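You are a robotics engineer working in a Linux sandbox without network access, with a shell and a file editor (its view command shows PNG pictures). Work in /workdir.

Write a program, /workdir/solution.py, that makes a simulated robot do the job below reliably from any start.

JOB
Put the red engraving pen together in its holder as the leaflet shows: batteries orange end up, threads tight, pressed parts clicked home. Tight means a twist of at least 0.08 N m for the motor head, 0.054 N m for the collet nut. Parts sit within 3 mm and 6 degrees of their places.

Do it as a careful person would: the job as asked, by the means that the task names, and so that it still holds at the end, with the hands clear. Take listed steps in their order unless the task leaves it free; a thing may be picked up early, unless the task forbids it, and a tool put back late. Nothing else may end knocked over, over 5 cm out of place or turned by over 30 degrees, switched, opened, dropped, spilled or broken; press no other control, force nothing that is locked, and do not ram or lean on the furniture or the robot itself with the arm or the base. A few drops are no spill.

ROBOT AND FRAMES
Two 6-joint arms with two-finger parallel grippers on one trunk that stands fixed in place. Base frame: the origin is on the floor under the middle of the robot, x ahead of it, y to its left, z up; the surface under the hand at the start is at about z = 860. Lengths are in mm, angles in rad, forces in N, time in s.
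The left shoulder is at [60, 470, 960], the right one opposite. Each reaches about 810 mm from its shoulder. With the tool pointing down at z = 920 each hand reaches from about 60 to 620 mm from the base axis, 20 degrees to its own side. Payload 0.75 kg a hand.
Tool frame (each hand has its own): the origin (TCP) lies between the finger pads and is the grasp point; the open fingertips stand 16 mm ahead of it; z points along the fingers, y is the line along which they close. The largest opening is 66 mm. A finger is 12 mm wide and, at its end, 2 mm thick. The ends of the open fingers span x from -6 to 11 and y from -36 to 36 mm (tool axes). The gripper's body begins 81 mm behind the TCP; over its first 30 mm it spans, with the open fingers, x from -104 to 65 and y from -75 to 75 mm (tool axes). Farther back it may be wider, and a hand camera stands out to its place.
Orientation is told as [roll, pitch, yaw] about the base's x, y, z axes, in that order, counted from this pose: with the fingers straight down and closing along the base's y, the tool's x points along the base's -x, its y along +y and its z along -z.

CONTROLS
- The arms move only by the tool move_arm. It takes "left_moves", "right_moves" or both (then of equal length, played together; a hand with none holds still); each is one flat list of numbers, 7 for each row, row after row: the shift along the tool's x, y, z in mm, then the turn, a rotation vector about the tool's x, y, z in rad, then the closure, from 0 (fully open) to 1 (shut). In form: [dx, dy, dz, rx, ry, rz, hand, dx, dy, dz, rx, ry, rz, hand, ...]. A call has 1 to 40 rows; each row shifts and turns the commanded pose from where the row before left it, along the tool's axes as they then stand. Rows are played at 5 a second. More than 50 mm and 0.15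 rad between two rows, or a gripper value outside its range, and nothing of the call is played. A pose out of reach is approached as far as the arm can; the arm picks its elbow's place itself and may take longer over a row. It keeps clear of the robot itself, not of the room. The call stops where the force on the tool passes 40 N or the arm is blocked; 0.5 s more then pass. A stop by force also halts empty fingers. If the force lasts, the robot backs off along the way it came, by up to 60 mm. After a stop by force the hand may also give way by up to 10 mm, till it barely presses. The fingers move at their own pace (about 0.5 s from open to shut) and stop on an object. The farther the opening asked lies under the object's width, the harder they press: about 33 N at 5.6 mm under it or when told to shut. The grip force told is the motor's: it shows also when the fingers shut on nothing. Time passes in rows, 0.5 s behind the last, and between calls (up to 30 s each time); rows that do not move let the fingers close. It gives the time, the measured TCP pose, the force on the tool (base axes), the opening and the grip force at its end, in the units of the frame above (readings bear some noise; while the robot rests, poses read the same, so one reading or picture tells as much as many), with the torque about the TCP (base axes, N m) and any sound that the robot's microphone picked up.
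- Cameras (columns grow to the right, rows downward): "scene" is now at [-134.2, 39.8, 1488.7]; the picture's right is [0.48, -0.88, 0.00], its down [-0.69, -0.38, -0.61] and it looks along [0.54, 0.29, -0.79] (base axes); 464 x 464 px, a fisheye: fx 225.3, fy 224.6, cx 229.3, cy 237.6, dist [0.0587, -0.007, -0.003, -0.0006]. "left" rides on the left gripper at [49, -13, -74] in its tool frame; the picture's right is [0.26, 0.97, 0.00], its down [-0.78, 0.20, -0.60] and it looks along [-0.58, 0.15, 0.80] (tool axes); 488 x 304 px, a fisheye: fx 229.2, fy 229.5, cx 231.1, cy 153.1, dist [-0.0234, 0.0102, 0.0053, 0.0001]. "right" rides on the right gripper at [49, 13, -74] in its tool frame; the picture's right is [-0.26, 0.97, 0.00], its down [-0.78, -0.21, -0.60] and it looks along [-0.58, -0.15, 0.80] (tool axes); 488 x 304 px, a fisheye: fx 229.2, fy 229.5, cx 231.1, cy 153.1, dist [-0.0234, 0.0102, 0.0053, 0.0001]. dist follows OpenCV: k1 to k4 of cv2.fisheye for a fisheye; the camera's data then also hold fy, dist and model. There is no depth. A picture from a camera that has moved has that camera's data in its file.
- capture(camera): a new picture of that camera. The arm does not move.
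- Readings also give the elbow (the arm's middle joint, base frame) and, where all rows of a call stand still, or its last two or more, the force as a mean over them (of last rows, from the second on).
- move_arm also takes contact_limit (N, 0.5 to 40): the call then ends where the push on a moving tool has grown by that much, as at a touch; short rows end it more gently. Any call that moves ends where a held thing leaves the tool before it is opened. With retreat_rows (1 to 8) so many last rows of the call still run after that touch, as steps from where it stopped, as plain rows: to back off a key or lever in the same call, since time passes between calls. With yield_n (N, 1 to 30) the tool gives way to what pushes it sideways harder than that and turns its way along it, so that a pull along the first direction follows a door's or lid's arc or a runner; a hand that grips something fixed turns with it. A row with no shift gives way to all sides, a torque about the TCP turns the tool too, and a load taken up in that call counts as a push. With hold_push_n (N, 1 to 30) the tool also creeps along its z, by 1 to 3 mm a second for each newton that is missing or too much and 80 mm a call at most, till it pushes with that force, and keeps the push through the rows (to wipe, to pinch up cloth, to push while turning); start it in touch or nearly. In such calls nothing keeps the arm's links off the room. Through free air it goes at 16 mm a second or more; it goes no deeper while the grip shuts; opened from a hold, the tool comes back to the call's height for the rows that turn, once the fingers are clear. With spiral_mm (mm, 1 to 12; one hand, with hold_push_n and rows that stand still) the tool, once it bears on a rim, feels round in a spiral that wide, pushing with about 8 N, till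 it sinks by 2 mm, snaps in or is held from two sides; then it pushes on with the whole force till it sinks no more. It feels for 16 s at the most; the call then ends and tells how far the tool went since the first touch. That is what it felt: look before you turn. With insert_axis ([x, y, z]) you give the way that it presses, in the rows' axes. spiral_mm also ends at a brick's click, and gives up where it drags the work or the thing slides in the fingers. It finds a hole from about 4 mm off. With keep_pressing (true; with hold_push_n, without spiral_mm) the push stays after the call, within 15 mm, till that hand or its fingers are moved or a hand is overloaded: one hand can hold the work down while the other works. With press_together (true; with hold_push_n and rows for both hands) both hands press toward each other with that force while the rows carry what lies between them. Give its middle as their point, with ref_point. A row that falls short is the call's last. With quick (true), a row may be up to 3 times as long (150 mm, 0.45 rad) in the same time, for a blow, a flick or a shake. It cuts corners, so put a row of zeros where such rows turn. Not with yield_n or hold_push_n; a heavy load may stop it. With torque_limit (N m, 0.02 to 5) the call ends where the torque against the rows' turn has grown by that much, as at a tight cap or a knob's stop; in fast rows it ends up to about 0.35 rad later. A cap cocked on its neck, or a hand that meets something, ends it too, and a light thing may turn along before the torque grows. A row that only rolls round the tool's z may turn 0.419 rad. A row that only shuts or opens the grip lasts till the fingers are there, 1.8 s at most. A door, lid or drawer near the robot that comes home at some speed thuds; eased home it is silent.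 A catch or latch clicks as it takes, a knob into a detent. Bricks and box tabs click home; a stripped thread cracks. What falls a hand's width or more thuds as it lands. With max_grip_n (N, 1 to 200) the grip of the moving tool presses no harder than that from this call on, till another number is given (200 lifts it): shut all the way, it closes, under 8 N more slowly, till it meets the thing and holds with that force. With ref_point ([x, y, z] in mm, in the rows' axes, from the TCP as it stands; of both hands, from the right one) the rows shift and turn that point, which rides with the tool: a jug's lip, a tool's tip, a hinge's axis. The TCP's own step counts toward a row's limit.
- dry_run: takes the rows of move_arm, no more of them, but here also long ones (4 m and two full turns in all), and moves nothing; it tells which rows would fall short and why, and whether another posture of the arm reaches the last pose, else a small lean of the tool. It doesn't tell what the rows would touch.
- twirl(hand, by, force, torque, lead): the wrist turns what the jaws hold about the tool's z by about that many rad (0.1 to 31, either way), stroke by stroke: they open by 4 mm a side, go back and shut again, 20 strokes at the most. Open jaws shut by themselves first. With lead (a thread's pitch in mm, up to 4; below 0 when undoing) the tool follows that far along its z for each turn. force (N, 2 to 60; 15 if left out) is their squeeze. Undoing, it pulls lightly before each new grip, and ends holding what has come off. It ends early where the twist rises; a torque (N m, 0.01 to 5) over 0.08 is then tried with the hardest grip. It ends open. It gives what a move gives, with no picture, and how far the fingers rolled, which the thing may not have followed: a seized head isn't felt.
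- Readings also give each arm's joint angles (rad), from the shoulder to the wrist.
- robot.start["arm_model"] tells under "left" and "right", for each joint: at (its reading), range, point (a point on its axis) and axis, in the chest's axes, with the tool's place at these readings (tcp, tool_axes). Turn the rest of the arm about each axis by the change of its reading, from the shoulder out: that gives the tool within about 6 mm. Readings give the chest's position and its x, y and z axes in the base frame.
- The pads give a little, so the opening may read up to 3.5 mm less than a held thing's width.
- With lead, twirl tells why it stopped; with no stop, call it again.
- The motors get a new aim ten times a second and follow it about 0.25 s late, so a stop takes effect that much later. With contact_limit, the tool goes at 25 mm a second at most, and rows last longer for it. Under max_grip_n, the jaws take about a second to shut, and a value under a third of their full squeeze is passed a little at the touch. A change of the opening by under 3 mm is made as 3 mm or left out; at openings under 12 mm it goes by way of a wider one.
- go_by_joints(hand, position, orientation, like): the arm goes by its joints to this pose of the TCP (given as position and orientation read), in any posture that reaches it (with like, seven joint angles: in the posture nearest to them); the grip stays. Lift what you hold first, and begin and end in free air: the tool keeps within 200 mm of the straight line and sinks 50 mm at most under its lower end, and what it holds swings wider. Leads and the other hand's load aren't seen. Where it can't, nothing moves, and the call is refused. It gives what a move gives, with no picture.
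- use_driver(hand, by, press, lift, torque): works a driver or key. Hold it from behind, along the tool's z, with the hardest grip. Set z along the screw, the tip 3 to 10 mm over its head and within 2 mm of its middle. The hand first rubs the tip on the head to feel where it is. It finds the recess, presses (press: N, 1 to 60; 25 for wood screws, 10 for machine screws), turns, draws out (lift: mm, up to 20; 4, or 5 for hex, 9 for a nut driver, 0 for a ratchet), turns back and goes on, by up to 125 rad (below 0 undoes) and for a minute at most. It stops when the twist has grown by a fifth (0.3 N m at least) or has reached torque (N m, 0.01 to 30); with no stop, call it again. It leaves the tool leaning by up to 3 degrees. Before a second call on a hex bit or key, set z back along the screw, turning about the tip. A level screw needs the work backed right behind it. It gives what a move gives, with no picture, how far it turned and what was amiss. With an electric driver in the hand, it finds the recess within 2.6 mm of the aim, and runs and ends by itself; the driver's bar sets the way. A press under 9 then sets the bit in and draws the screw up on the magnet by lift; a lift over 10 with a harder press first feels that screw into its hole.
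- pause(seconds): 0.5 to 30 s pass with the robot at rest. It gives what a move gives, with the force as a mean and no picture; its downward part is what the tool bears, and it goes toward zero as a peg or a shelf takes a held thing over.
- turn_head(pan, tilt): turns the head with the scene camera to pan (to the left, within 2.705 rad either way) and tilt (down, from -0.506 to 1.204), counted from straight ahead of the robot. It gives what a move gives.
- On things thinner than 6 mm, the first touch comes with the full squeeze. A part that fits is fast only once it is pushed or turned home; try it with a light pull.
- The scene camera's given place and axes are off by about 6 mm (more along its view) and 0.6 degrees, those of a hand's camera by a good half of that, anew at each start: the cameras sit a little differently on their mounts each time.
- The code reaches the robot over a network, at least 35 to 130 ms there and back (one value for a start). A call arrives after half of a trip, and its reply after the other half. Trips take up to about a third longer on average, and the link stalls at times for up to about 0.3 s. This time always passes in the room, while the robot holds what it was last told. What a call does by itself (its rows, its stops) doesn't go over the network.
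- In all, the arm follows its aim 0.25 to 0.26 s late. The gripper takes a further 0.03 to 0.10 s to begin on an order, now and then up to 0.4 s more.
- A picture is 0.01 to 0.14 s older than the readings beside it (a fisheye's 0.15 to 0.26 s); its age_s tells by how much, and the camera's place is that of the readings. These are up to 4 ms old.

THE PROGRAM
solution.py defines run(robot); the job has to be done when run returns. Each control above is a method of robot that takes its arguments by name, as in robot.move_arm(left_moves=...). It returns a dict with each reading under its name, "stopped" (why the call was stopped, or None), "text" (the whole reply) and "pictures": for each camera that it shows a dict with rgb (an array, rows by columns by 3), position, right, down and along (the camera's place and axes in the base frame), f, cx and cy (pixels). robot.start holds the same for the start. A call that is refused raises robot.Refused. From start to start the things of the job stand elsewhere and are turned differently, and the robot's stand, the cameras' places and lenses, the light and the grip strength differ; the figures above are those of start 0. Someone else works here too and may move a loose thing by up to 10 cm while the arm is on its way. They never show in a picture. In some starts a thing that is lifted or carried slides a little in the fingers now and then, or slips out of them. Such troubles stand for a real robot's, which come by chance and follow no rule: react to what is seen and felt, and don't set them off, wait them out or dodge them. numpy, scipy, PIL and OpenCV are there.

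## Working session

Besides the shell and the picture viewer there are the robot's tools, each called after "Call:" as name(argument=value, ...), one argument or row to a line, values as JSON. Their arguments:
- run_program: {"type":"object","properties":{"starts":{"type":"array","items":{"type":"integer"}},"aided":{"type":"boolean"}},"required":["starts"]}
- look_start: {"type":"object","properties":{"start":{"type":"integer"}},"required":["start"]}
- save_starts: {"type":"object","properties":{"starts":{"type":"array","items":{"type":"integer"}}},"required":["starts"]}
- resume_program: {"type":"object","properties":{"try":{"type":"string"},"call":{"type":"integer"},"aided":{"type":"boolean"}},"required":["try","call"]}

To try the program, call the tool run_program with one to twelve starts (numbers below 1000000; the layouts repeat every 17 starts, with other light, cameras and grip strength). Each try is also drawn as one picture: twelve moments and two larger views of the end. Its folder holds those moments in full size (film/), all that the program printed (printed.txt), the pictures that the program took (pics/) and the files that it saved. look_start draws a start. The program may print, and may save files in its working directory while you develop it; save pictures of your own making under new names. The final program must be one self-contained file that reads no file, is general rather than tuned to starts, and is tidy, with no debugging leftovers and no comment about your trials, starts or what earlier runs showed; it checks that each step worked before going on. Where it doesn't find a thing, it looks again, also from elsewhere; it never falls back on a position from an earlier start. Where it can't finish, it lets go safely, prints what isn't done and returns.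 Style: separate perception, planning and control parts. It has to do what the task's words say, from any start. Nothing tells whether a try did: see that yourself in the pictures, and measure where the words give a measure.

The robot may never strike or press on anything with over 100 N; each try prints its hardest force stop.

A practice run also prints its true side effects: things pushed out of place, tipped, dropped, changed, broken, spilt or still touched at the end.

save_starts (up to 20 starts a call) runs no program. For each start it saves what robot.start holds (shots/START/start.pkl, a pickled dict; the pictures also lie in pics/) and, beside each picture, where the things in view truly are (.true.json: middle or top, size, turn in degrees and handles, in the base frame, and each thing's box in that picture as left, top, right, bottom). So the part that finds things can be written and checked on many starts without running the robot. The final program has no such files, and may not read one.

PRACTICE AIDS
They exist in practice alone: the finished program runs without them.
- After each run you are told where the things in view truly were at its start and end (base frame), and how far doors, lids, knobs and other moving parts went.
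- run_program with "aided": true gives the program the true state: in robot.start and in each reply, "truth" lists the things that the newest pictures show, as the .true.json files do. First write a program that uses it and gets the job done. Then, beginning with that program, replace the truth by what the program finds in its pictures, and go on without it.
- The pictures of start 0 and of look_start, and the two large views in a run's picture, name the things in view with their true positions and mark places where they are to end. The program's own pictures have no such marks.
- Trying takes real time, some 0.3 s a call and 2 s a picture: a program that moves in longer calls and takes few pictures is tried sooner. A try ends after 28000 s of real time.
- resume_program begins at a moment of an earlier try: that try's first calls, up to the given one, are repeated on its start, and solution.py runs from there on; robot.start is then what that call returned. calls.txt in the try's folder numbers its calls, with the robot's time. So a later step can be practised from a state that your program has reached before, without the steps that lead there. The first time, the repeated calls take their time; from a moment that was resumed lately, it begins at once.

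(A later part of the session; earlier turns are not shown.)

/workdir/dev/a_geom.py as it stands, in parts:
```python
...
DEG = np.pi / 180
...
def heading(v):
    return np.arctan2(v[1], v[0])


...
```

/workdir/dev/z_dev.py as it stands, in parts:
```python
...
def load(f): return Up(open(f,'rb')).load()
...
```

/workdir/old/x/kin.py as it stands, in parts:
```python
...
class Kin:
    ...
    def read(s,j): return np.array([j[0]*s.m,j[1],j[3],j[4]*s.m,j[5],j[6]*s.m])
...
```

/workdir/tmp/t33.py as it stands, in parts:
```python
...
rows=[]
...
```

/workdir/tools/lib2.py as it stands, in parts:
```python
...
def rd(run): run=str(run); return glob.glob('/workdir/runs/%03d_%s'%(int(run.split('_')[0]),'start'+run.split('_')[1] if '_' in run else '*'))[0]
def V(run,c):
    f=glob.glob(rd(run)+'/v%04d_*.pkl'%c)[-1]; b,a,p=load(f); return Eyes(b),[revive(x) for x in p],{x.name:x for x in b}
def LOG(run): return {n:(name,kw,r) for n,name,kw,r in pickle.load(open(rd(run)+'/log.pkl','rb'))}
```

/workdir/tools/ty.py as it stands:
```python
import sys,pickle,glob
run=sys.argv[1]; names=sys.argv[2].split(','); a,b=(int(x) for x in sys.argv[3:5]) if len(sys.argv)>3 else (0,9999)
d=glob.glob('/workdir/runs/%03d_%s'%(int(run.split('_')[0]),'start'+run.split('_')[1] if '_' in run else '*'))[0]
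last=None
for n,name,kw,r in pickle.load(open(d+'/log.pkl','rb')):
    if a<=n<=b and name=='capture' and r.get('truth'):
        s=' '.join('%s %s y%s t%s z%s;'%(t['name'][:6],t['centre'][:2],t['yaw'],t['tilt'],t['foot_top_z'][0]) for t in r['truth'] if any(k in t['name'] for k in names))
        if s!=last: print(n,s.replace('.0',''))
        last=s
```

Call:
run_program(
  starts=[85,88,89,91,92,97,98,99,83,84],
)

```text
start 85: the program ran to its end; ended at 1283 s after 773 calls; force stops 0; side effects: none; picture: runs/055_start85/film.png
truly, at the start (base frame, mm): battery barrel middle [383.0, 134.0, 917.0], turned -90.0 degrees; battery middle [383.0, 189.0, 891.0], turned -90.0 degrees; battery middle [328.0, 189.0, 891.0], turned -90.0 degrees; rubber grip sleeve middle [441.0, -130.0, 874.0], turned 178.0 degrees; motor head middle [380.0, -52.0, 902.0], turned -90.0 degrees; nose ring middle [275.0, 95.0, 873.0], turned -90.0 degrees; yellow-banded burr middle [295.0, -52.0, 893.0], turned -90.0 degrees; collet nut middle [271.0, 152.0, 877.0], turned -90.0 degrees; clear guard cap middle [248.0, -95.0, 879.0], turned -172.0 degrees; assembly holder middle [355.0, 40.0, 890.0], turned -90.0 degrees; pen parts board middle [335.0, 40.0, 872.0], turned -90.0 degrees; engraving pen leaflet middle [320.0, -372.0, 993.0], turned -91.0 degrees; polishing cloth middle [335.0, 346.0, 861.0], its own corners [[236.0, 453.0, 861.0], [225.0, 259.0, 861.0], [422.0, 246.0, 862.0], [433.0, 440.0, 862.0]], 100% lying open; heart stencil middle [530.0, -135.0, 860.0], turned -94.0 degrees; leaf stencil middle [530.0, 135.0, 860.0], turned -92.0 degrees; silver polish tin lid middle [505.0, 350.0, 879.0], turned -90.0 degrees
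truly, at the end (base frame, mm): battery barrel middle [356.0, 40.0, 929.0], turned -101.0 degrees; rubber grip sleeve middle [356.0, 40.0, 997.0], turned -142.0 degrees; motor head middle [356.0, 40.0, 1000.0], turned -53.0 degrees; nose ring middle [356.0, 40.0, 1016.0], turned -93.0 degrees; collet nut middle [356.0, 40.0, 1029.0], turned -90.0 degrees; clear guard cap middle [356.0, 40.0, 1043.0], turned -91.0 degrees; engraving pen leaflet middle [320.0, -372.0, 993.0], turned -91.0 degrees; polishing cloth middle [335.0, 346.0, 861.0], its own corners [[236.0, 453.0, 861.0], [225.0, 259.0, 861.0], [422.0, 246.0, 862.0], [433.0, 440.0, 862.0]], 100% lying open; silver polish tin lid middle [505.0, 350.0, 879.0], turned -90.0 degrees; pen parts board middle [335.0, 40.0, 872.0], turned -90.0 degrees; assembly holder middle [356.0, 40.0, 890.0], turned -98.0 degrees; star stencil middle [535.0, -270.0, 860.0], turned -87.0 degrees; slate coaster middle [518.0, -440.0, 862.0], turned -92.0 degrees; heart stencil middle [530.0, -135.0, 860.0], turned -94.0 degrees; leaf stencil middle [530.0, 135.0, 860.0], turned -92.0 degrees; top left drawer unit drawer middle [453.0, 135.0, 744.0], slid to 0.0 (shut 0.0, open 475.0)
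truly, parts that move: top left drawer unit drawer slides from 0 (shut) to 475 (open) mm: 0 at the start, 0 to 0 on the way, 0 at the end; second left drawer unit drawer slides from 0 (shut) to 475 (open) mm: 0 at the start, 0 to 0 on the way, 0 at the end

start 88: the program ran to its end; ended at 277 s after 84 calls; force stops 0; side effects: none; picture: runs/055_start88/film.png
truly, at the start (base frame, mm): battery barrel middle [483.0, 134.0, 917.0], turned -90.0 degrees; battery middle [483.0, 189.0, 891.0], turned -90.0 degrees; battery middle [428.0, 189.0, 891.0], turned -90.0 degrees; rubber grip sleeve middle [357.0, -128.0, 883.0], turned 121.0 degrees; motor head middle [480.0, -52.0, 902.0], turned -90.0 degrees; nose ring middle [375.0, 95.0, 873.0], turned -90.0 degrees; collet nut middle [371.0, 152.0, 877.0], turned -90.0 degrees; clear guard cap middle [443.0, -98.0, 879.0], turned 99.0 degrees; pen parts board middle [435.0, 40.0, 872.0], turned -90.0 degrees; assembly holder middle [455.0, 40.0, 890.0], turned -90.0 degrees; polishing cloth middle [435.0, 346.0, 861.0], its own corners [[336.0, 453.0, 861.0], [325.0, 259.0, 861.0], [522.0, 246.0, 862.0], [533.0, 440.0, 862.0]], 100% lying open; engraving pen leaflet middle [449.0, -411.0, 993.0], turned -90.0 degrees; heart stencil middle [630.0, -135.0, 860.0], turned -94.0 degrees; leaf stencil middle [630.0, 135.0, 860.0], turned -92.0 degrees; diamond stencil middle [635.0, 0.0, 860.0], turned -88.0 degrees; top left drawer unit drawer middle [553.0, 135.0, 744.0], slid to 0.0 (shut 0.0, open 475.0)
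truly, at the end (base frame, mm): battery barrel middle [483.0, 134.0, 917.0], turned -90.0 degrees; battery middle [483.0, 189.0, 891.0], turned -90.0 degrees; rubber grip sleeve middle [357.0, -128.0, 883.0], turned 121.0 degrees; motor head middle [480.0, -52.0, 902.0], turned -90.0 degrees; nose ring middle [375.0, 95.0, 873.0], turned -90.0 degrees; clear guard cap middle [443.0, -98.0, 879.0], turned 99.0 degrees; engraving pen leaflet middle [449.0, -411.0, 993.0], turned -90.0 degrees; polishing cloth middle [435.0, 346.0, 861.0], its own corners [[336.0, 453.0, 861.0], [325.0, 259.0, 861.0], [522.0, 246.0, 862.0], [533.0, 440.0, 862.0]], 100% lying open; pen parts board middle [435.0, 40.0, 872.0], turned -90.0 degrees; assembly holder middle [455.0, 40.0, 890.0], turned -90.0 degrees; silver polish tin lid middle [605.0, 350.0, 879.0], turned -90.0 degrees; silver polish tin middle [605.0, 350.0, 870.0], turned -90.0 degrees
truly, parts that move: top left drawer unit drawer slides from 0 (shut) to 475 (open) mm: 0 at the start, 0 to 0 on the way, 0 at the end; second left drawer unit drawer slides from 0 (shut) to 475 (open) mm: 0 at the start, 0 to 0 on the way, 0 at the end

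start 89: the program ran to its end; ended at 1052 s after 679 calls; force stops 0; side effects: none; picture: runs/055_start89/film.png
truly, at the start (base frame, mm): battery barrel middle [383.0, 34.0, 917.0], turned -90.0 degrees; battery middle [383.0, 89.0, 891.0], turned -90.0 degrees; battery middle [328.0, 89.0, 891.0], turned -90.0 degrees; rubber grip sleeve middle [454.0, -198.0, 874.0], turned 161.0 degrees; motor head middle [380.0, -152.0, 902.0], turned -90.0 degrees; nose ring middle [275.0, -5.0, 873.0], turned -90.0 degrees; yellow-banded burr middle [295.0, -152.0, 893.0], turned -90.0 degrees; collet nut middle [271.0, 52.0, 877.0], turned -90.0 degrees; clear guard cap middle [205.0, -236.0, 869.0], turned 58.0 degrees; pen parts board middle [335.0, -60.0, 872.0], turned -90.0 degrees; assembly holder middle [355.0, -60.0, 890.0], turned -90.0 degrees; engraving pen leaflet middle [335.0, -470.0, 993.0], turned -93.0 degrees; polishing cloth middle [335.0, 246.0, 861.0], its own corners [[236.0, 353.0, 861.0], [225.0, 159.0, 861.0], [422.0, 146.0, 862.0], [433.0, 340.0, 862.0]], 100% lying open; heart stencil middle [530.0, -235.0, 860.0], turned -94.0 degrees; leaf stencil middle [530.0, 35.0, 860.0], turned -92.0 degrees; silver polish tin lid middle [505.0, 250.0, 879.0], turned -90.0 degrees
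truly, at the end (base frame, mm): battery barrel middle [355.0, -60.0, 929.0], turned -90.0 degrees; rubber grip sleeve middle [355.0, -60.0, 997.0], turned -102.0 degrees; motor head middle [356.0, -60.0, 1000.0], turned -50.0 degrees; nose ring middle [356.0, -60.0, 1016.0], turned -96.0 degrees; yellow-banded burr middle [356.0, -60.0, 1041.0], turned -101.0 degrees; collet nut middle [356.0, -60.0, 1029.0], turned -97.0 degrees; clear guard cap middle [356.0, -60.0, 1043.0], turned 131.0 degrees; engraving pen leaflet middle [335.0, -470.0, 993.0], turned -93.0 degrees; polishing cloth middle [335.0, 246.0, 861.0], its own corners [[236.0, 353.0, 861.0], [225.0, 159.0, 861.0], [422.0, 146.0, 862.0], [433.0, 340.0, 862.0]], 100% lying open; assembly holder middle [356.0, -60.0, 890.0], turned -90.0 degrees; silver polish tin lid middle [505.0, 250.0, 879.0], turned -90.0 degrees; silver polish tin middle [505.0, 250.0, 870.0], turned -90.0 degrees; pen parts board middle [336.0, -60.0, 872.0], turned -90.0 degrees; star stencil middle [535.0, -370.0, 860.0], turned -87.0 degrees; heart stencil middle [530.0, -235.0, 860.0], turned -94.0 degrees; slate coaster middle [518.0, -540.0, 862.0], turned -92.0 degrees
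truly, parts that move: top left drawer unit drawer slides from 0 (shut) to 475 (open) mm: 0 at the start, 0 to 0 on the way, 0 at the end; second left drawer unit drawer slides from 0 (shut) to 475 (open) mm: 0 at the start, 0 to 0 on the way, 0 at the end

start 91: the program ran to its end; ended at 1084 s after 689 calls; force stops 0; side effects: none; picture: runs/055_start91/film.png
truly, at the start (base frame, mm): battery barrel middle [383.0, 34.0, 917.0], turned -90.0 degrees; battery middle [383.0, 89.0, 891.0], turned -90.0 degrees; battery middle [328.0, 89.0, 891.0], turned -90.0 degrees; rubber grip sleeve middle [338.0, -229.0, 883.0], turned 145.0 degrees; motor head middle [380.0, -152.0, 902.0], turned -90.0 degrees; nose ring middle [275.0, -5.0, 873.0], turned -90.0 degrees; yellow-banded burr middle [295.0, -152.0, 893.0], turned -90.0 degrees; collet nut middle [271.0, 52.0, 877.0], turned -90.0 degrees; clear guard cap middle [223.0, -217.0, 870.0], turned 92.0 degrees; assembly holder middle [355.0, -60.0, 890.0], turned -90.0 degrees; pen parts board middle [335.0, -60.0, 872.0], turned -90.0 degrees; engraving pen leaflet middle [324.0, -505.0, 993.0], turned -91.0 degrees; heart stencil middle [530.0, -235.0, 860.0], turned -94.0 degrees; polishing cloth middle [335.0, 246.0, 861.0], its own corners [[236.0, 353.0, 861.0], [225.0, 159.0, 861.0], [422.0, 146.0, 862.0], [433.0, 340.0, 862.0]], 100% lying open; star stencil middle [535.0, -370.0, 860.0], turned -87.0 degrees; leaf stencil middle [530.0, 35.0, 860.0], turned -92.0 degrees
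truly, at the end (base frame, mm): battery barrel middle [357.0, -65.0, 929.0], turned -103.0 degrees; rubber grip sleeve middle [357.0, -65.0, 997.0], turned -128.0 degrees; motor head middle [357.0, -65.0, 1000.0], turned -62.0 degrees; nose ring middle [357.0, -65.0, 1016.0], turned -91.0 degrees; collet nut middle [357.0, -65.0, 1029.0], turned -96.0 degrees; clear guard cap middle [357.0, -65.0, 1043.0], turned -125.0 degrees; engraving pen leaflet middle [324.0, -505.0, 993.0], turned -91.0 degrees; polishing cloth middle [335.0, 246.0, 861.0], its own corners [[236.0, 353.0, 861.0], [225.0, 159.0, 861.0], [422.0, 146.0, 862.0], [433.0, 340.0, 862.0]], 100% lying open; assembly holder middle [357.0, -65.0, 890.0], turned -101.0 degrees; silver polish tin lid middle [505.0, 250.0, 879.0], turned -90.0 degrees; silver polish tin middle [505.0, 250.0, 870.0], turned -90.0 degrees; pen parts board middle [335.0, -60.0, 872.0], turned -90.0 degrees; star stencil middle [535.0, -370.0, 860.0], turned -87.0 degrees; heart stencil middle [530.0, -235.0, 860.0], turned -94.0 degrees; slate coaster middle [518.0, -540.0, 862.0], turned -92.0 degrees; diamond stencil middle [535.0, -100.0, 860.0], turned -88.0 degrees
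truly, parts that move: top left drawer unit drawer slides from 0 (shut) to 475 (open) mm: 0 at the start, 0 to 0 on the way, 0 at the end

start 92: the program ran to its end; ended at 1141 s after 715 calls; force stops 0; side effects: none; picture: runs/055_start92/film.png
truly, at the start (base frame, mm): battery barrel middle [433.0, 134.0, 917.0], turned -90.0 degrees; battery middle [433.0, 189.0, 891.0], turned -90.0 degrees; battery middle [378.0, 189.0, 891.0], turned -90.0 degrees; rubber grip sleeve middle [430.0, -113.0, 883.0], turned -90.0 degrees; motor head middle [430.0, -52.0, 902.0], turned -90.0 degrees; nose ring middle [325.0, 95.0, 873.0], turned -90.0 degrees; collet nut middle [321.0, 152.0, 877.0], turned -90.0 degrees; clear guard cap middle [268.0, -131.0, 870.0], turned 79.0 degrees; pen parts board middle [385.0, 40.0, 872.0], turned -90.0 degrees; assembly holder middle [405.0, 40.0, 890.0], turned -90.0 degrees; polishing cloth middle [385.0, 346.0, 861.0], its own corners [[286.0, 453.0, 861.0], [275.0, 259.0, 861.0], [472.0, 246.0, 862.0], [483.0, 440.0, 862.0]], 100% lying open; engraving pen leaflet middle [397.0, -396.0, 993.0], turned -88.0 degrees; heart stencil middle [580.0, -135.0, 860.0], turned -94.0 degrees; leaf stencil middle [580.0, 135.0, 860.0], turned -92.0 degrees; diamond stencil middle [585.0, 0.0, 860.0], turned -88.0 degrees; star stencil middle [585.0, -270.0, 860.0], turned -87.0 degrees
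truly, at the end (base frame, mm): battery barrel middle [397.0, 38.0, 929.0], turned -106.0 degrees; rubber grip sleeve middle [397.0, 38.0, 997.0], turned -94.0 degrees; motor head middle [397.0, 38.0, 1000.0], turned -78.0 degrees; nose ring middle [397.0, 38.0, 1016.0], turned -87.0 degrees; yellow-banded burr middle [397.0, 38.0, 1041.0], turned -107.0 degrees; collet nut middle [397.0, 38.0, 1029.0], turned -125.0 degrees; clear guard cap middle [397.0, 38.0, 1043.0], turned -133.0 degrees; engraving pen leaflet middle [397.0, -396.0, 993.0], turned -88.0 degrees; polishing cloth middle [385.0, 346.0, 861.0], its own corners [[286.0, 453.0, 861.0], [275.0, 259.0, 861.0], [472.0, 246.0, 862.0], [483.0, 440.0, 862.0]], 100% lying open; pen parts board middle [385.0, 40.0, 872.0], turned -90.0 degrees; assembly holder middle [397.0, 38.0, 890.0], turned -105.0 degrees; silver polish tin lid middle [555.0, 350.0, 879.0], turned -90.0 degrees; silver polish tin middle [555.0, 350.0, 870.0], turned -90.0 degrees; star stencil middle [585.0, -270.0, 860.0], turned -87.0 degrees; slate coaster middle [568.0, -440.0, 862.0], turned -92.0 degrees
truly, parts that move: top left drawer unit drawer slides from 0 (shut) to 475 (open) mm: 0 at the start, 0 to 0 on the way, 0 at the end; second left drawer unit drawer slides from 0 (shut) to 475 (open) mm: 0 at the start, 0 to 0 on the way, 0 at the end

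start 97: the program ran to its end; ended at 1083 s after 663 calls; force stops 0; side effects: none; picture: runs/055_start97/film.png
truly, at the start (base frame, mm): battery barrel middle [433.0, 184.0, 917.0], turned -90.0 degrees; battery middle [433.0, 239.0, 891.0], turned -90.0 degrees; battery middle [378.0, 239.0, 891.0], turned -90.0 degrees; rubber grip sleeve middle [459.0, -76.0, 883.0], turned 148.0 degrees; motor head middle [430.0, -2.0, 902.0], turned -90.0 degrees; nose ring middle [325.0, 145.0, 873.0], turned -90.0 degrees; collet nut middle [321.0, 202.0, 877.0], turned -90.0 degrees; clear guard cap middle [306.0, -81.0, 878.0], turned 45.0 degrees; assembly holder middle [405.0, 90.0, 890.0], turned -90.0 degrees; pen parts board middle [385.0, 90.0, 872.0], turned -90.0 degrees; engraving pen leaflet middle [364.0, -347.0, 993.0], turned -90.0 degrees; polishing cloth middle [385.0, 396.0, 861.0], its own corners [[286.0, 503.0, 861.0], [275.0, 309.0, 861.0], [472.0, 296.0, 862.0], [483.0, 490.0, 862.0]], 100% lying open; leaf stencil middle [580.0, 185.0, 860.0], turned -92.0 degrees; heart stencil middle [580.0, -85.0, 860.0], turned -94.0 degrees; diamond stencil middle [585.0, 50.0, 860.0], turned -88.0 degrees; top left drawer unit drawer middle [503.0, 185.0, 744.0], slid to 0.0 (shut 0.0, open 475.0)
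truly, at the end (base frame, mm): battery barrel middle [397.0, 89.0, 929.0], turned 160.0 degrees; rubber grip sleeve middle [397.0, 89.0, 997.0], turned 111.0 degrees; motor head middle [397.0, 89.0, 1000.0], turned -80.0 degrees; nose ring middle [397.0, 89.0, 1016.0], turned -78.0 degrees; yellow-banded burr middle [397.0, 89.0, 1041.0], turned -112.0 degrees; collet nut middle [397.0, 89.0, 1029.0], turned -90.0 degrees; clear guard cap middle [397.0, 89.0, 1043.0], turned 138.0 degrees; engraving pen leaflet middle [364.0, -347.0, 993.0], turned -90.0 degrees; polishing cloth middle [385.0, 396.0, 861.0], its own corners [[286.0, 503.0, 861.0], [275.0, 309.0, 861.0], [472.0, 296.0, 862.0], [483.0, 490.0, 862.0]], 100% lying open; pen parts board middle [385.0, 90.0, 872.0], turned -90.0 degrees; assembly holder middle [397.0, 89.0, 890.0], turned -108.0 degrees; silver polish tin lid middle [555.0, 400.0, 879.0], turned -90.0 degrees; silver polish tin middle [555.0, 400.0, 870.0], turned -90.0 degrees; slate coaster middle [568.0, -390.0, 862.0], turned -92.0 degrees; leaf stencil middle [580.0, 185.0, 860.0], turned -92.0 degrees; star stencil middle [585.0, -220.0, 860.0], turned -87.0 degrees
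truly, parts that move: top left drawer unit drawer slides from 0 (shut) to 475 (open) mm: 0 at the start, 0 to 0 on the way, 0 at the end; second left drawer unit drawer slides from 0 (shut) to 475 (open) mm: 0 at the start, 0 to 0 on the way, 0 at the end

start 98: the program ran to its end; ended at 1116 s after 693 calls; force stops 0; side effects: none; picture: runs/055_start98/film.png
truly, at the start (base frame, mm): battery barrel middle [383.0, 34.0, 917.0], turned -90.0 degrees; battery middle [383.0, 89.0, 891.0], turned -90.0 degrees; battery middle [328.0, 89.0, 891.0], turned -90.0 degrees; rubber grip sleeve middle [456.0, -201.0, 872.0], turned 97.0 degrees; motor head middle [380.0, -152.0, 902.0], turned -90.0 degrees; nose ring middle [275.0, -5.0, 873.0], turned -90.0 degrees; yellow-banded burr middle [295.0, -152.0, 893.0], turned -90.0 degrees; collet nut middle [271.0, 52.0, 877.0], turned -90.0 degrees; clear guard cap middle [321.0, -233.0, 878.0], turned -53.0 degrees; assembly holder middle [355.0, -60.0, 890.0], turned -90.0 degrees; pen parts board middle [335.0, -60.0, 872.0], turned -90.0 degrees; polishing cloth middle [335.0, 246.0, 861.0], its own corners [[236.0, 353.0, 861.0], [225.0, 159.0, 861.0], [422.0, 146.0, 862.0], [433.0, 340.0, 862.0]], 100% lying open; leaf stencil middle [530.0, 35.0, 860.0], turned -92.0 degrees; engraving pen leaflet middle [322.0, -509.0, 993.0], turned -90.0 degrees; silver polish tin lid middle [505.0, 250.0, 879.0], turned -90.0 degrees; diamond stencil middle [535.0, -100.0, 860.0], turned -88.0 degrees
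truly, at the end (base frame, mm): battery barrel middle [356.0, -61.0, 929.0], turned -94.0 degrees; rubber grip sleeve middle [356.0, -61.0, 997.0], turned 29.0 degrees; motor head middle [356.0, -61.0, 1000.0], turned -52.0 degrees; nose ring middle [356.0, -61.0, 1016.0], turned -86.0 degrees; yellow-banded burr middle [356.0, -61.0, 1041.0], turned -105.0 degrees; collet nut middle [356.0, -61.0, 1029.0], turned -110.0 degrees; clear guard cap middle [356.0, -61.0, 1043.0], turned -23.0 degrees; polishing cloth middle [335.0, 246.0, 861.0], its own corners [[236.0, 353.0, 861.0], [225.0, 159.0, 861.0], [422.0, 146.0, 862.0], [433.0, 340.0, 862.0]], 100% lying open; engraving pen leaflet middle [322.0, -509.0, 993.0], turned -90.0 degrees; assembly holder middle [356.0, -61.0, 890.0], turned -92.0 degrees; silver polish tin lid middle [505.0, 250.0, 879.0], turned -90.0 degrees; silver polish tin middle [505.0, 250.0, 870.0], turned -90.0 degrees; pen parts board middle [335.0, -60.0, 872.0], turned -90.0 degrees; heart stencil middle [530.0, -235.0, 860.0], turned -94.0 degrees; star stencil middle [535.0, -370.0, 860.0], turned -87.0 degrees; slate coaster middle [518.0, -540.0, 862.0], turned -92.0 degrees
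truly, parts that move: top left drawer unit drawer slides from 0 (shut) to 475 (open) mm: 0 at the start, 0 to 0 on the way, 0 at the end; second left drawer unit drawer slides from 0 (shut) to 475 (open) mm: 0 at the start, 0 to 0 on the way, 0 at the end

start 99: the program ran to its end; ended at 1110 s after 675 calls; force stops 0; side effects: none; picture: runs/055_start99/film.png
truly, at the start (base frame, mm): battery barrel middle [433.0, 134.0, 917.0], turned -90.0 degrees; battery middle [433.0, 189.0, 891.0], turned -90.0 degrees; battery middle [378.0, 189.0, 891.0], turned -90.0 degrees; rubber grip sleeve middle [316.0, -91.0, 883.0], turned 90.0 degrees; motor head middle [430.0, -52.0, 902.0], turned -90.0 degrees; nose ring middle [325.0, 95.0, 873.0], turned -90.0 degrees; collet nut middle [321.0, 152.0, 877.0], turned -90.0 degrees; clear guard cap middle [302.0, -131.0, 879.0], turned -97.0 degrees; pen parts board middle [385.0, 40.0, 872.0], turned -90.0 degrees; assembly holder middle [405.0, 40.0, 890.0], turned -90.0 degrees; engraving pen leaflet middle [387.0, -384.0, 993.0], turned -90.0 degrees; polishing cloth middle [385.0, 346.0, 861.0], its own corners [[286.0, 453.0, 861.0], [275.0, 259.0, 861.0], [472.0, 246.0, 862.0], [483.0, 440.0, 862.0]], 100% lying open; heart stencil middle [580.0, -135.0, 860.0], turned -94.0 degrees; leaf stencil middle [580.0, 135.0, 860.0], turned -92.0 degrees; diamond stencil middle [585.0, 0.0, 860.0], turned -88.0 degrees; star stencil middle [585.0, -270.0, 860.0], turned -87.0 degrees
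truly, at the end (base frame, mm): battery barrel middle [405.0, 40.0, 929.0], turned -94.0 degrees; rubber grip sleeve middle [405.0, 40.0, 997.0], turned 142.0 degrees; motor head middle [405.0, 40.0, 1000.0], turned -56.0 degrees; nose ring middle [405.0, 40.0, 1016.0], turned -89.0 degrees; yellow-banded burr middle [405.0, 40.0, 1041.0], turned -104.0 degrees; collet nut middle [405.0, 40.0, 1029.0], turned -110.0 degrees; clear guard cap middle [405.0, 40.0, 1043.0], turned 118.0 degrees; engraving pen leaflet middle [387.0, -384.0, 993.0], turned -90.0 degrees; polishing cloth middle [385.0, 346.0, 861.0], its own corners [[286.0, 453.0, 861.0], [275.0, 259.0, 861.0], [472.0, 246.0, 862.0], [483.0, 440.0, 862.0]], 100% lying open; pen parts board middle [385.0, 40.0, 872.0], turned -90.0 degrees; assembly holder middle [405.0, 40.0, 890.0], turned -91.0 degrees; silver polish tin lid middle [555.0, 350.0, 879.0], turned -90.0 degrees; silver polish tin middle [555.0, 350.0, 870.0], turned -90.0 degrees; star stencil middle [585.0, -270.0, 860.0], turned -87.0 degrees; slate coaster middle [568.0, -440.0, 862.0], turned -92.0 degrees
truly, parts that move: top left drawer unit drawer slides from 0 (shut) to 475 (open) mm: 0 at the start, 0 to 0 on the way, 0 at the end; second left drawer unit drawer slides from 0 (shut) to 475 (open) mm: 0 at the start, 0 to 0 on the way, 0 at the end

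start 83: the program ran to its end; ended at 1117 s after 712 calls; force stops 0; side effects: none; picture: runs/055_start83/film.png
truly, at the start (base frame, mm): battery barrel middle [483.0, 84.0, 917.0], turned -90.0 degrees; battery middle [483.0, 139.0, 891.0], turned -90.0 degrees; battery middle [428.0, 139.0, 891.0], turned -90.0 degrees; rubber grip sleeve middle [351.0, -168.0, 883.0], turned -92.0 degrees; motor head middle [480.0, -102.0, 902.0], turned -90.0 degrees; nose ring middle [375.0, 45.0, 873.0], turned -90.0 degrees; collet nut middle [371.0, 102.0, 877.0], turned -90.0 degrees; clear guard cap middle [313.0, -177.0, 870.0], turned -117.0 degrees; pen parts board middle [435.0, -10.0, 872.0], turned -90.0 degrees; assembly holder middle [455.0, -10.0, 890.0], turned -90.0 degrees; polishing cloth middle [435.0, 296.0, 861.0], its own corners [[336.0, 403.0, 861.0], [325.0, 209.0, 861.0], [522.0, 196.0, 862.0], [533.0, 390.0, 862.0]], 100% lying open; engraving pen leaflet middle [425.0, -461.0, 993.0], turned -86.0 degrees; heart stencil middle [630.0, -185.0, 860.0], turned -94.0 degrees; leaf stencil middle [630.0, 85.0, 860.0], turned -92.0 degrees; silver polish tin lid middle [605.0, 300.0, 879.0], turned -90.0 degrees; silver polish tin middle [605.0, 300.0, 870.0], turned -90.0 degrees
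truly, at the end (base frame, mm): battery barrel middle [454.0, -11.0, 929.0], turned 174.0 degrees; rubber grip sleeve middle [453.0, -11.0, 997.0], turned -37.0 degrees; motor head middle [454.0, -11.0, 1000.0], turned -68.0 degrees; nose ring middle [454.0, -11.0, 1016.0], turned -95.0 degrees; yellow-banded burr middle [454.0, -11.0, 1041.0], turned -89.0 degrees; collet nut middle [454.0, -11.0, 1029.0], turned -117.0 degrees; clear guard cap middle [454.0, -11.0, 1043.0], turned -128.0 degrees; engraving pen leaflet middle [425.0, -461.0, 993.0], turned -86.0 degrees; polishing cloth middle [435.0, 296.0, 861.0], its own corners [[336.0, 403.0, 861.0], [325.0, 209.0, 861.0], [522.0, 196.0, 862.0], [533.0, 390.0, 862.0]], 100% lying open; pen parts board middle [435.0, -10.0, 872.0], turned -90.0 degrees; assembly holder middle [454.0, -11.0, 890.0], turned -94.0 degrees; silver polish tin lid middle [605.0, 300.0, 879.0], turned -90.0 degrees; silver polish tin middle [605.0, 300.0, 870.0], turned -90.0 degrees
truly, parts that move: top left drawer unit drawer slides from 0 (shut) to 475 (open) mm: 0 at the start, 0 to 0 on the way, 0 at the end; second left drawer unit drawer slides from 0 (shut) to 475 (open) mm: 0 at the start, 0 to 0 on the way, 0 at the end

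start 84: the program ran to its end; ended at 753 s after 420 calls; force stops 0; side effects: none; picture: runs/055_start84/film.png
truly, at the start (base frame, mm): battery barrel middle [433.0, 84.0, 917.0], turned -90.0 degrees; battery middle [433.0, 139.0, 891.0], turned -90.0 degrees; battery middle [378.0, 139.0, 891.0], turned -90.0 degrees; rubber grip sleeve middle [268.0, -189.0, 872.0], turned 106.0 degrees; motor head middle [430.0, -102.0, 902.0], turned -90.0 degrees; nose ring middle [325.0, 45.0, 873.0], turned -90.0 degrees; collet nut middle [321.0, 102.0, 877.0], turned -90.0 degrees; clear guard cap middle [302.0, -141.0, 879.0], turned -89.0 degrees; pen parts board middle [385.0, -10.0, 872.0], turned -90.0 degrees; assembly holder middle [405.0, -10.0, 890.0], turned -90.0 degrees; engraving pen leaflet middle [387.0, -430.0, 993.0], turned -91.0 degrees; polishing cloth middle [385.0, 296.0, 861.0], its own corners [[286.0, 403.0, 861.0], [275.0, 209.0, 861.0], [472.0, 196.0, 862.0], [483.0, 390.0, 862.0]], 100% lying open; heart stencil middle [580.0, -185.0, 860.0], turned -94.0 degrees; leaf stencil middle [580.0, 85.0, 860.0], turned -92.0 degrees; diamond stencil middle [585.0, -50.0, 860.0], turned -88.0 degrees; star stencil middle [585.0, -320.0, 860.0], turned -87.0 degrees
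truly, at the end (base frame, mm): battery barrel middle [393.0, 12.0, 929.0], turned 87.0 degrees; rubber grip sleeve middle [278.0, 66.0, 872.0], turned 164.0 degrees; motor head middle [393.0, 12.0, 1000.0], turned -158.0 degrees; nose ring middle [325.0, 45.0, 873.0], turned -90.0 degrees; collet nut middle [321.0, 102.0, 877.0], turned -90.0 degrees; clear guard cap middle [299.0, -141.0, 879.0], turned -176.0 degrees; assembly holder middle [393.0, 12.0, 890.0], turned 179.0 degrees; pen parts board middle [385.0, -10.0, 872.0], turned -90.0 degrees; polishing cloth middle [385.0, 296.0, 861.0], its own corners [[286.0, 403.0, 861.0], [275.0, 209.0, 861.0], [472.0, 196.0, 862.0], [483.0, 390.0, 862.0]], 100% lying open; leaf stencil middle [580.0, 85.0, 860.0], turned -92.0 degrees; diamond stencil middle [585.0, -50.0, 860.0], turned -88.0 degrees; top left drawer unit drawer middle [503.0, 85.0, 744.0], slid to 0.0 (shut 0.0, open 475.0); silver polish tin lid middle [555.0, 300.0, 879.0], turned -90.0 degrees; silver polish tin middle [555.0, 300.0, 870.0], turned -90.0 degrees; heart stencil middle [580.0, -185.0, 860.0], turned -94.0 degrees; air plant middle [741.0, -51.0, 1011.0], turned -90.0 degrees
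truly, parts that move: top left drawer unit drawer slides from 0 (shut) to 475 (open) mm: 0 at the start, 0 to 0 on the way, 0 at the end; second left drawer unit drawer slides from 0 (shut) to 475 (open) mm: 0 at the start, 0 to 0 on the way, 0 at the end
```

```bash
cd /workdir; cat > pt <<'E'
#!/bin/sh
# pt RUN_start: troubles only
./pr $1 ${2:-130} | awk '/STEP/{st=$3} /heard: snap/{sn=sn" "st; next} /TROUBLE|!\[|Error|Not done|BAD|NO VIEW|STOCK|find_holder/{print "  s"st": "$0} /REFUSED/{r++} /END/{print "  snaps"sn", refused "r+0", "$0}'
E
chmod +x pt; for s in 85 88 89 91 92 97 98 99 83 84; do echo "--- $s"; ./pt 55_$s; done
```

```text
--- 85
  s4:  TROUBLE 334 approach the sleeve is not where it was
  s4:  TROUBLE 374 approach something seems to have been moved
  s4: 383-383 find_holder [20. -0.5 8.9] -8 score 0.50 cpu17
  s4: 376-383 take_stock STOCK missed ['holder'] faint [] cpu21
  snaps 5 6 8, refused 0, END calls 773 t=1283 real 1572
--- 88
  s:  TROUBLE 83 search the cap is not to be found
  s: Not done, since the cap is not to be found: barrel, first battery, second battery, motor head, sleeve, nose ring, burr, collet nut
  snaps, refused 0, END calls 84 t=277 real 579
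--- 89
  snaps 5 6 8, refused 2, END calls 677 t=1052 real 1326
--- 91
  s6:  TROUBLE 440 watch the burr has shifted in the fingers
  s6:  TROUBLE 446 watch the burr has shifted in the fingers
  snaps 5 6 8, refused 2, END calls 687 t=1084 real 1355
--- 92
  snaps 5 6 8, refused 2, END calls 713 t=1141 real 1407
--- 97
  s5: 355-355 find_holder [13.5 0.3 8.9] -16 score 0.39 cpu20
  s5: 349-355 take_stock STOCK missed ['holder'] faint [] cpu22
  snaps 5 6 8, refused 1, END calls 662 t=1083 real 1408
--- 98
  snaps 5 6 8, refused 0, END calls 693 t=1116 real 1360
--- 99
  snaps 5 6 8, refused 1, END calls 674 t=1110 real 1418
--- 83
  snaps 5 6 8, refused 1, END calls 711 t=1117 real 1409
--- 84
  s4:  ![361 go_by_joints] heard: thud | stopped (right hand): the held thing left the tool; the commanded pose is now the measured one
  s4:  TROUBLE 361 travel the right arm stopped short: stopped (right hand): the held thing left the tool; the commanded pose is now the
  s4:  TROUBLE 363 feel the sleeve is not in the fingers
  s4:  TROUBLE 386 approach something seems to have been moved
  s4: 394-394 find_holder [8. 17.5 8.9] -1 score 0.17 cpu18
  s4: 388-400 take_stock STOCK missed ['holder', 'burr'] faint ['burr'] cpu24
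  s4:  ![416 go_by_joints] stopped (right hand): the held thing left the tool; the commanded pose is now the measured one
  s4:  TROUBLE 416 travel the right arm stopped short: stopped (right hand): the held thing left the tool; the commanded pose is now the
  s4:  TROUBLE 419 feel the sleeve is not in the fingers
  s4:  if LIMIT[0]<0: raise RuntimeError('too many troubles')
  s4: RuntimeError: too many troubles
  snaps, refused 1, END calls 419 t=753 real 998
```

```bash
cd /workdir && ./pr 55_84 160 | sed -n '/STEP 3/,$p' | grep -v -E '^ *$' | head -90; python tools/ty.py 55_84 holder,motor 160 360 | head -70
```

```text
== STEP 3 motor head call 193 t=325 real 558
193-193 grasp right t45 h20 part-tilt 45
196-198 look motor 0.64 r:0.60/0.64[0.5 0.1 -1.2] mv0.4/0.1
199-199 align [0.2 -0.6 -0.7]
199-201 sink [0.4 -0.1 0.9]
201-202 set_width width 17.3
202-204 look motor 0.50 r:0.50/0.50[-0.4 0.1 -0.3] mv1.8/1.9
205-205 seating t43 h50
208-211 look motor 0.61 l:0.43/0.59[-0.4 0.1 -0.4] r:0.55/0.62[0.2 -0.4 0.5] mv2.3/1.7 rel[2.1 -1.8 123. ] lean1.7
212-215 look motor 0.54 l:0.41/0.43[0.2 0. 0.1] r:0.55/0.61[-0.4 -0.3 -0.9] mv0.2/0.2 rel[2.6 0.8 106.7] lean0.1
215-218 align [-0.2 -0.1 -0.3]
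218-221 sink [0. 0.5 -0.6]
221-225 sink [-1. 0.1 -0.9]
229-229 strokes left t45 h-3 100
234-236 look motor 0.65 l:0.64/0.65[-0. -0.7 -0.1] mv0.4/0.3 rel[-0. 0. 91.8] lean0.3
237-239 align [-0.6 0.4 -1.7]
239-241 sink [1.3 0.4 0.5]
241-245 stroke miss[1.8 1.1 2.2] bias[-0.2 -0.4 0.4]
245-247 look motor 0.56 l:0.60/0.56[0.5 -0.2 -0. ] mv0.8/0.2 rel[-0. 0.1 91. ] lean0.4
251-253 look motor 0.51 l:0.57/0.51[0.1 -0.5 0. ] mv0.7/0.3 rel[-0. 0.1 90.3] lean0.3
257-259 look motor 0.50 l:0.57/0.50[-0.2 -0.1 0.2] mv0.3/0.3 rel[0. 0. 90.1] lean0.3
263-265 look motor 0.54 l:0.59/0.54[-0.1 -0.2 0.1] mv0.5/0.3 rel[0. 0. 89.6] lean0.3
269-271 look motor 0.51 l:0.58/0.51[-0.1 -0.2 0.2] mv0.4/0.4 rel[-0. 0. 89.2] lean0.4
275-277 look motor 0.53 l:0.59/0.53[-0. -0.1 0.2] mv0.6/0.2 rel[-0. 0. 88.6] lean0.2
281-283 look motor 0.53 l:0.58/0.53[0.1 -0.1 -0. ] mv0.4/0.1 rel[-0. 0. 88.2] lean0.1
287-289 look motor 0.55 l:0.60/0.55[-0.1 -0.1 0.3] mv0.3/0.4 rel[0. -0. 87.9] lean0.4
293-295 look motor 0.53 l:0.59/0.53[-0.1 -0.1 0.1] mv0.5/0.4 rel[0. 0. 87.4] lean0.4
299-301 look motor 0.52 l:0.57/0.52[-0.2 -0.1 0.1] mv0.2/0.4 rel[-0. 0. 87.2] lean0.4
305-307 look motor 0.55 l:0.59/0.55[0.2 -0.2 0.2] mv0.6/0.4 rel[0. 0.1 86.6] lean0.4
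311-313 look motor 0.58 l:0.58/0.58[0.5 0.1 0. ] mv0.1/0.2 rel[0.1 -0. 86.6] lean0.2
317-319 look motor 0.54 l:0.53/0.54[1.1 -0.2 0.2] mv0.4/0.5 rel[0. -0. 86.2] lean0.5
323-325 look motor 0.53 l:0.44/0.53[1.8 -0.4 -0.3] mv0.4/0.6 rel[0.2 -0. 85.8] lean0.6
325-329 stroke miss[-2.2 -2.1 -0.3] bias[3. 0.6 1.1]
329-331 look motor 0.36 l:0.32/0.36[1. -2.1 0.5] mv0.3/1.6 rel[-0.2 -0.1 86. ] lean1.6
331-335 stroke miss[-2.9 -2.3 0.6] bias[2.7 0.1 1.2]
335-337 look motor 0.29 l:0.23/0.29[0.6 -3.9 -0.1] mv2.8/4.0 rel[-1.7 -1.9 87.1] lean4.0
337-341 stroke miss[-2. -2.1 0.5] bias[2.1 -0.6 1.3]
343-346 look motor 0.37 l:0.38/0.39[-0.1 -3.3 0.8] r:0.25/0.32[-0.2 -0.1 0.6] mv1.4/0.6 rel[-0.2 -0.1 87.8] lean0.6
== STEP 4 sleeve call 346 t=610 real 829
346-346 grasp right t35 h16f part-tilt 55
349-351 look sleeve 0.77 r:0.40/0.77[0.7 -0.5 -0.5] mv1.2/0.5
352-352 align [-0.1 -0.7 -1.8]
352-354 sink [0.8 -0.7 -0. ]
354-356 set_width width 24.1
356-358 look sleeve 0.45 r:0.37/0.45[0.1 -0.1 -0.3] mv1.2/0.2
359-359 seating t53 h74
 ![361 go_by_joints] heard: thud | stopped (right hand): the held thing left the tool; the commanded pose is now the measured one
 TROUBLE 361 travel the right arm stopped short: stopped (right hand): the held thing left the tool; the commanded pose is now the measured one
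361-361 seating t53 h74
 TROUBLE 363 feel the sleeve is not in the fingers
366-369 glance l unlocked 0.08 d263 t5 h-55
369-371 glance l unlocked 0.12 d223 t25 h-26
371-374 glance r unlocked 0.17 d264 t5 h53
374-376 glance r unlocked 0.17 d223 t26 h26
376-376 find sleeve 0.13 edge 0.15 rel[-115.1 -34.7 12.9] t90 h-12 cpu7
376-378 glance r unlocked 0.20 d167 t6 h27
378-380 glance r ok 0.40 d161 t4 h109
380-380 find sleeve 0.37 edge 0.51 rel[-119.5 -34. 12.9] t88 h168
380-380 grasp left t43 h-12f part-tilt 45
384-386 look sleeve 0.60 l:0.38/0.60[0.8 -7.9 4.4] mv1.0/1.7
 TROUBLE 386 approach something seems to have been moved
388-391 glance l unlocked 0.11 d225 t15 h-94
391-394 glance l unlocked 0.12 d223 t15 h-13
394-394 find_holder [8. 17.5 8.9] -1 score 0.17 cpu18
394-397 glance r ok 0.42 d168 t14 h14
397-400 glance r unlocked 0.20 d169 t5 h75
388-400 take_stock STOCK missed ['holder', 'burr'] faint ['burr'] cpu24
400-400 grasp right t4 h-13 part-tilt 95
403-405 look sleeve 0.48 r:0.48/0.48[-0.5 0.1 -2.3] mv1.3/0.1
406-407 align [0.8 0. 0.3]
407-409 sink [1.1 0.8 0.4]
409-411 set_width width 24.4
411-413 look sleeve 0.33 r:0.44/0.33[0.2 -0.1 -0.4] mv1.1/0.6
414-414 seating t93 h59
 REFUSED 416 go_by_joints it found no way there; nothing moved
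 ![416 go_by_joints] stopped (right hand): the held thing left the tool; the commanded pose is now the measured one
 TROUBLE 416 travel the right arm stopped short: stopped (right hand): the held thing left the tool; the commanded pose is now the measured one
416-416 seating t93 h59
 TROUBLE 419 feel the sleeve is not in the fingers
Traceback (most recent call last):
 File "solution.py", line 2127, in run
 try: main(REC)
 ~~~~^^^^^
 File "solution.py", line 2123, in main
 def main(robot): _run(robot)
 ~~~~^^^^^^^
 File "solution.py", line 2028, in run
 job.do(left[0])
 ~~~~~~^^^^^^^^^
 File "solution.py", line 2074, in g
```

```bash
cd /workdir && cat > tmp/t35.py <<'E'
exec(open('/workdir/tools/lib2.py').read())
np.set_printoptions(precision=2)
for run in sys.argv[1:]:
    L=LOG(run); n0=load(rd(run)+'/ck_3.pkl')[1]; n1=load(rd(run)+'/ck_4.pkl')[1]; rows=[]
    for n in range(n0,n1):
        name,kw,r=L[n]
        if name=='move_arm' and kw.get('max_grip_n') in (19,28):
            side='left' if 'left_moves' in kw else 'right'; r2=L[n+1][2]; r3=L[n+3][2]
            f=glob.glob(rd(run)+'/v%04d_*.pkl'%(n+5)); y=''
            if f: E,P,B=V(run,n+5); y='%.0f,%.0f,%.0f'%(heading(B['holder'].place[:,0])/DEG,*(B['holder'].place[:2,3]-(20,0)))
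            rows.append('%.0f/%.1f T%.2f %s'%(r2[side+'_grip_force'],r2[side+'_grip_width'],r2[side+'_torque'][2],y))
    print(run,len(rows),' | '.join(rows[8:]))
E
OMP_NUM_THREADS=1 python tmp/t35.py 55_84 55_97 55_92 55_91 55_85 55_89 55_99 55_98 55_83 54_60 54_62
```

```text
55_84 17 19/17.8 T0.17 -0,0,0 | 19/17.8 T0.18 -0,0,0 | 18/17.5 T0.29 -0,0,0 | 19/17.8 T0.33 -1,-0,-1 | 19/17.8 T0.24 -3,-2,-0 | 19/17.8 T0.34 -4,-4,1 | 19/17.4 T0.26 -4,-5,4 | 19/17.8 T0.30 -5,-6,5 | 25/17.7 T0.35 
55_97 14 19/17.7 T0.15 0,0,-0 | 19/18.0 T0.10 0,0,-0 | 19/17.7 T0.30 -0,0,-0 | 19/17.7 T0.23 -2,-1,-0 | 19/17.7 T0.30 -3,-1,-0 | 26/17.7 T0.19 
55_92 14 17/17.6 T0.15 -0,0,-0 | 16/18.0 T0.11 -0,0,0 | 16/17.6 T0.23 -0,0,0 | 17/18.0 T0.29 -1,-0,-1 | 16/18.0 T0.28 -2,-1,-1 | 28/17.6 T0.29 
55_91 14 19/17.7 T0.16 -1,0,0 | 20/17.7 T0.16 -0,0,0 | 21/18.0 T0.13 -1,0,0 | 18/17.7 T0.26 -2,1,-1 | 19/17.7 T0.29 -4,2,-1 | 25/17.7 T0.29 
55_85 15 16/17.6 T0.14 0,1,-0 | 16/17.9 T0.08 0,1,-0 | 18/17.9 T0.25 0,1,-0 | 17/17.9 T0.23 -0,0,-0 | 17/17.9 T0.25 -1,0,-1 | 17/17.9 T0.21 -1,-0,-1 | 28/17.4 T0.35 
55_89 14 17/17.8 T0.15 -0,0,1 | 17/17.8 T0.18 -0,0,1 | 17/17.8 T0.25 -0,0,1 | 17/17.8 T0.29 -0,0,1 | 17/17.8 T0.22 -1,0,0 | 29/17.4 T0.02 
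55_99 14 16/17.7 T0.09 -0,-0,0 | 16/17.9 T0.11 -0,-0,0 | 15/17.6 T0.21 -0,-0,0 | 16/17.9 T0.20 -1,-0,0 | 16/17.9 T0.24 -1,-0,0 | 27/17.7 T0.24 
55_98 14 16/17.9 T0.19 -1,0,0 | 17/17.9 T0.18 -1,0,0 | 16/17.9 T0.25 -1,-0,0 | 16/17.7 T0.17 -2,0,-0 | 16/17.7 T0.27 -2,1,-1 | 27/17.7 T0.22 
55_83 14 15/18.0 T0.17 -1,0,0 | 16/18.0 T0.15 -1,0,0 | 15/18.0 T0.29 -1,0,0 | 15/18.0 T0.25 -1,0,0 | 15/18.0 T0.30 -1,-0,-0 | 26/17.7 T0.34 
54_60 14 18/17.4 T0.13 -1,-0,0 | 19/17.9 T0.10 -0,0,0 | 18/17.6 T0.29 -0,-0,0 | 18/17.6 T0.14 -2,1,-1 | 19/17.9 T0.37 -4,1,-2 | 27/17.6 T0.25 
54_62 14 18/18.0 T0.09 -0,-0,0 | 18/18.0 T0.12 -0,-0,0 | 18/18.0 T0.27 -0,-0,0 | 18/18.0 T0.26 -1,-1,-0 | 18/18.0 T0.21 -1,-2,-1 | 29/17.3 T0.27 
```

```bash
cd /workdir && cat > tmp/t36.py <<'E'
exec(open('/workdir/tools/lib2.py').read())
for run in sys.argv[1:]:
    L=LOG(run); n0=load(rd(run)+'/ck_4.pkl')[1]; out=[]
    for n in range(n0,max(L)):
        name,kw,r=L[n]
        if kw.get('max_grip_n')==1 and not out:
            side='left' if 'left_moves' in kw else 'right'
            for m in range(n,min(n+40,max(L))):
                r=L[m][2]
                if side+'_grip_width' in r:
                    t='%.1f/%.1f'%(r[side+'_grip_width'],r[side+'_grip_force'])
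                    if r[side+'_grip_width']>30 and m>n+2: break
                    if not out or out[-1][:4]!=t[:4]: out.append(t)
    print(run,*out[:12])
E
OMP_NUM_THREADS=1 python tmp/t36.py 55_84 55_97 55_92 55_91 55_85 55_89 55_99 55_98 55_83 54_60 54_61 54_62 54_73 52_60
```

```text
55_84 23.9/1.2 24.1/2.0 23.9/0.6 24.1/1.7 23.9/1.1 12.8/0.0 0.0/25.6
55_97 24.1/0.8 24.5/2.6 24.8/3.5 25.2/3.5 24.8/3.1
55_92 25.6/2.2
55_91 24.0/0.5 24.6/3.1 25.2/4.1
55_85 21.8/1.9 24.4/3.0 24.7/3.7 24.8/2.8 24.7/1.8
55_89 21.8/1.8 24.8/3.2 24.4/2.0
55_99 23.9/0.8 20.7/2.5 24.4/3.7 24.7/2.8 24.6/2.6
55_98 21.5/2.2 24.5/3.3 24.7/2.5 24.5/2.4
55_83 24.4/0.6 24.9/2.4 25.2/3.1 24.9/2.6
54_60 19.3/3.4 24.1/4.3 24.6/3.3
54_61 21.4/2.1 24.6/3.3
54_62 24.1/0.5 15.8/8.7 19.4/3.7 24.1/3.5 24.5/3.3 24.8/3.1 24.5/2.7
54_73 22.3/2.1 25.2/3.7
52_60 21.6/1.3 10.6/0.1 0.0/10.1
```

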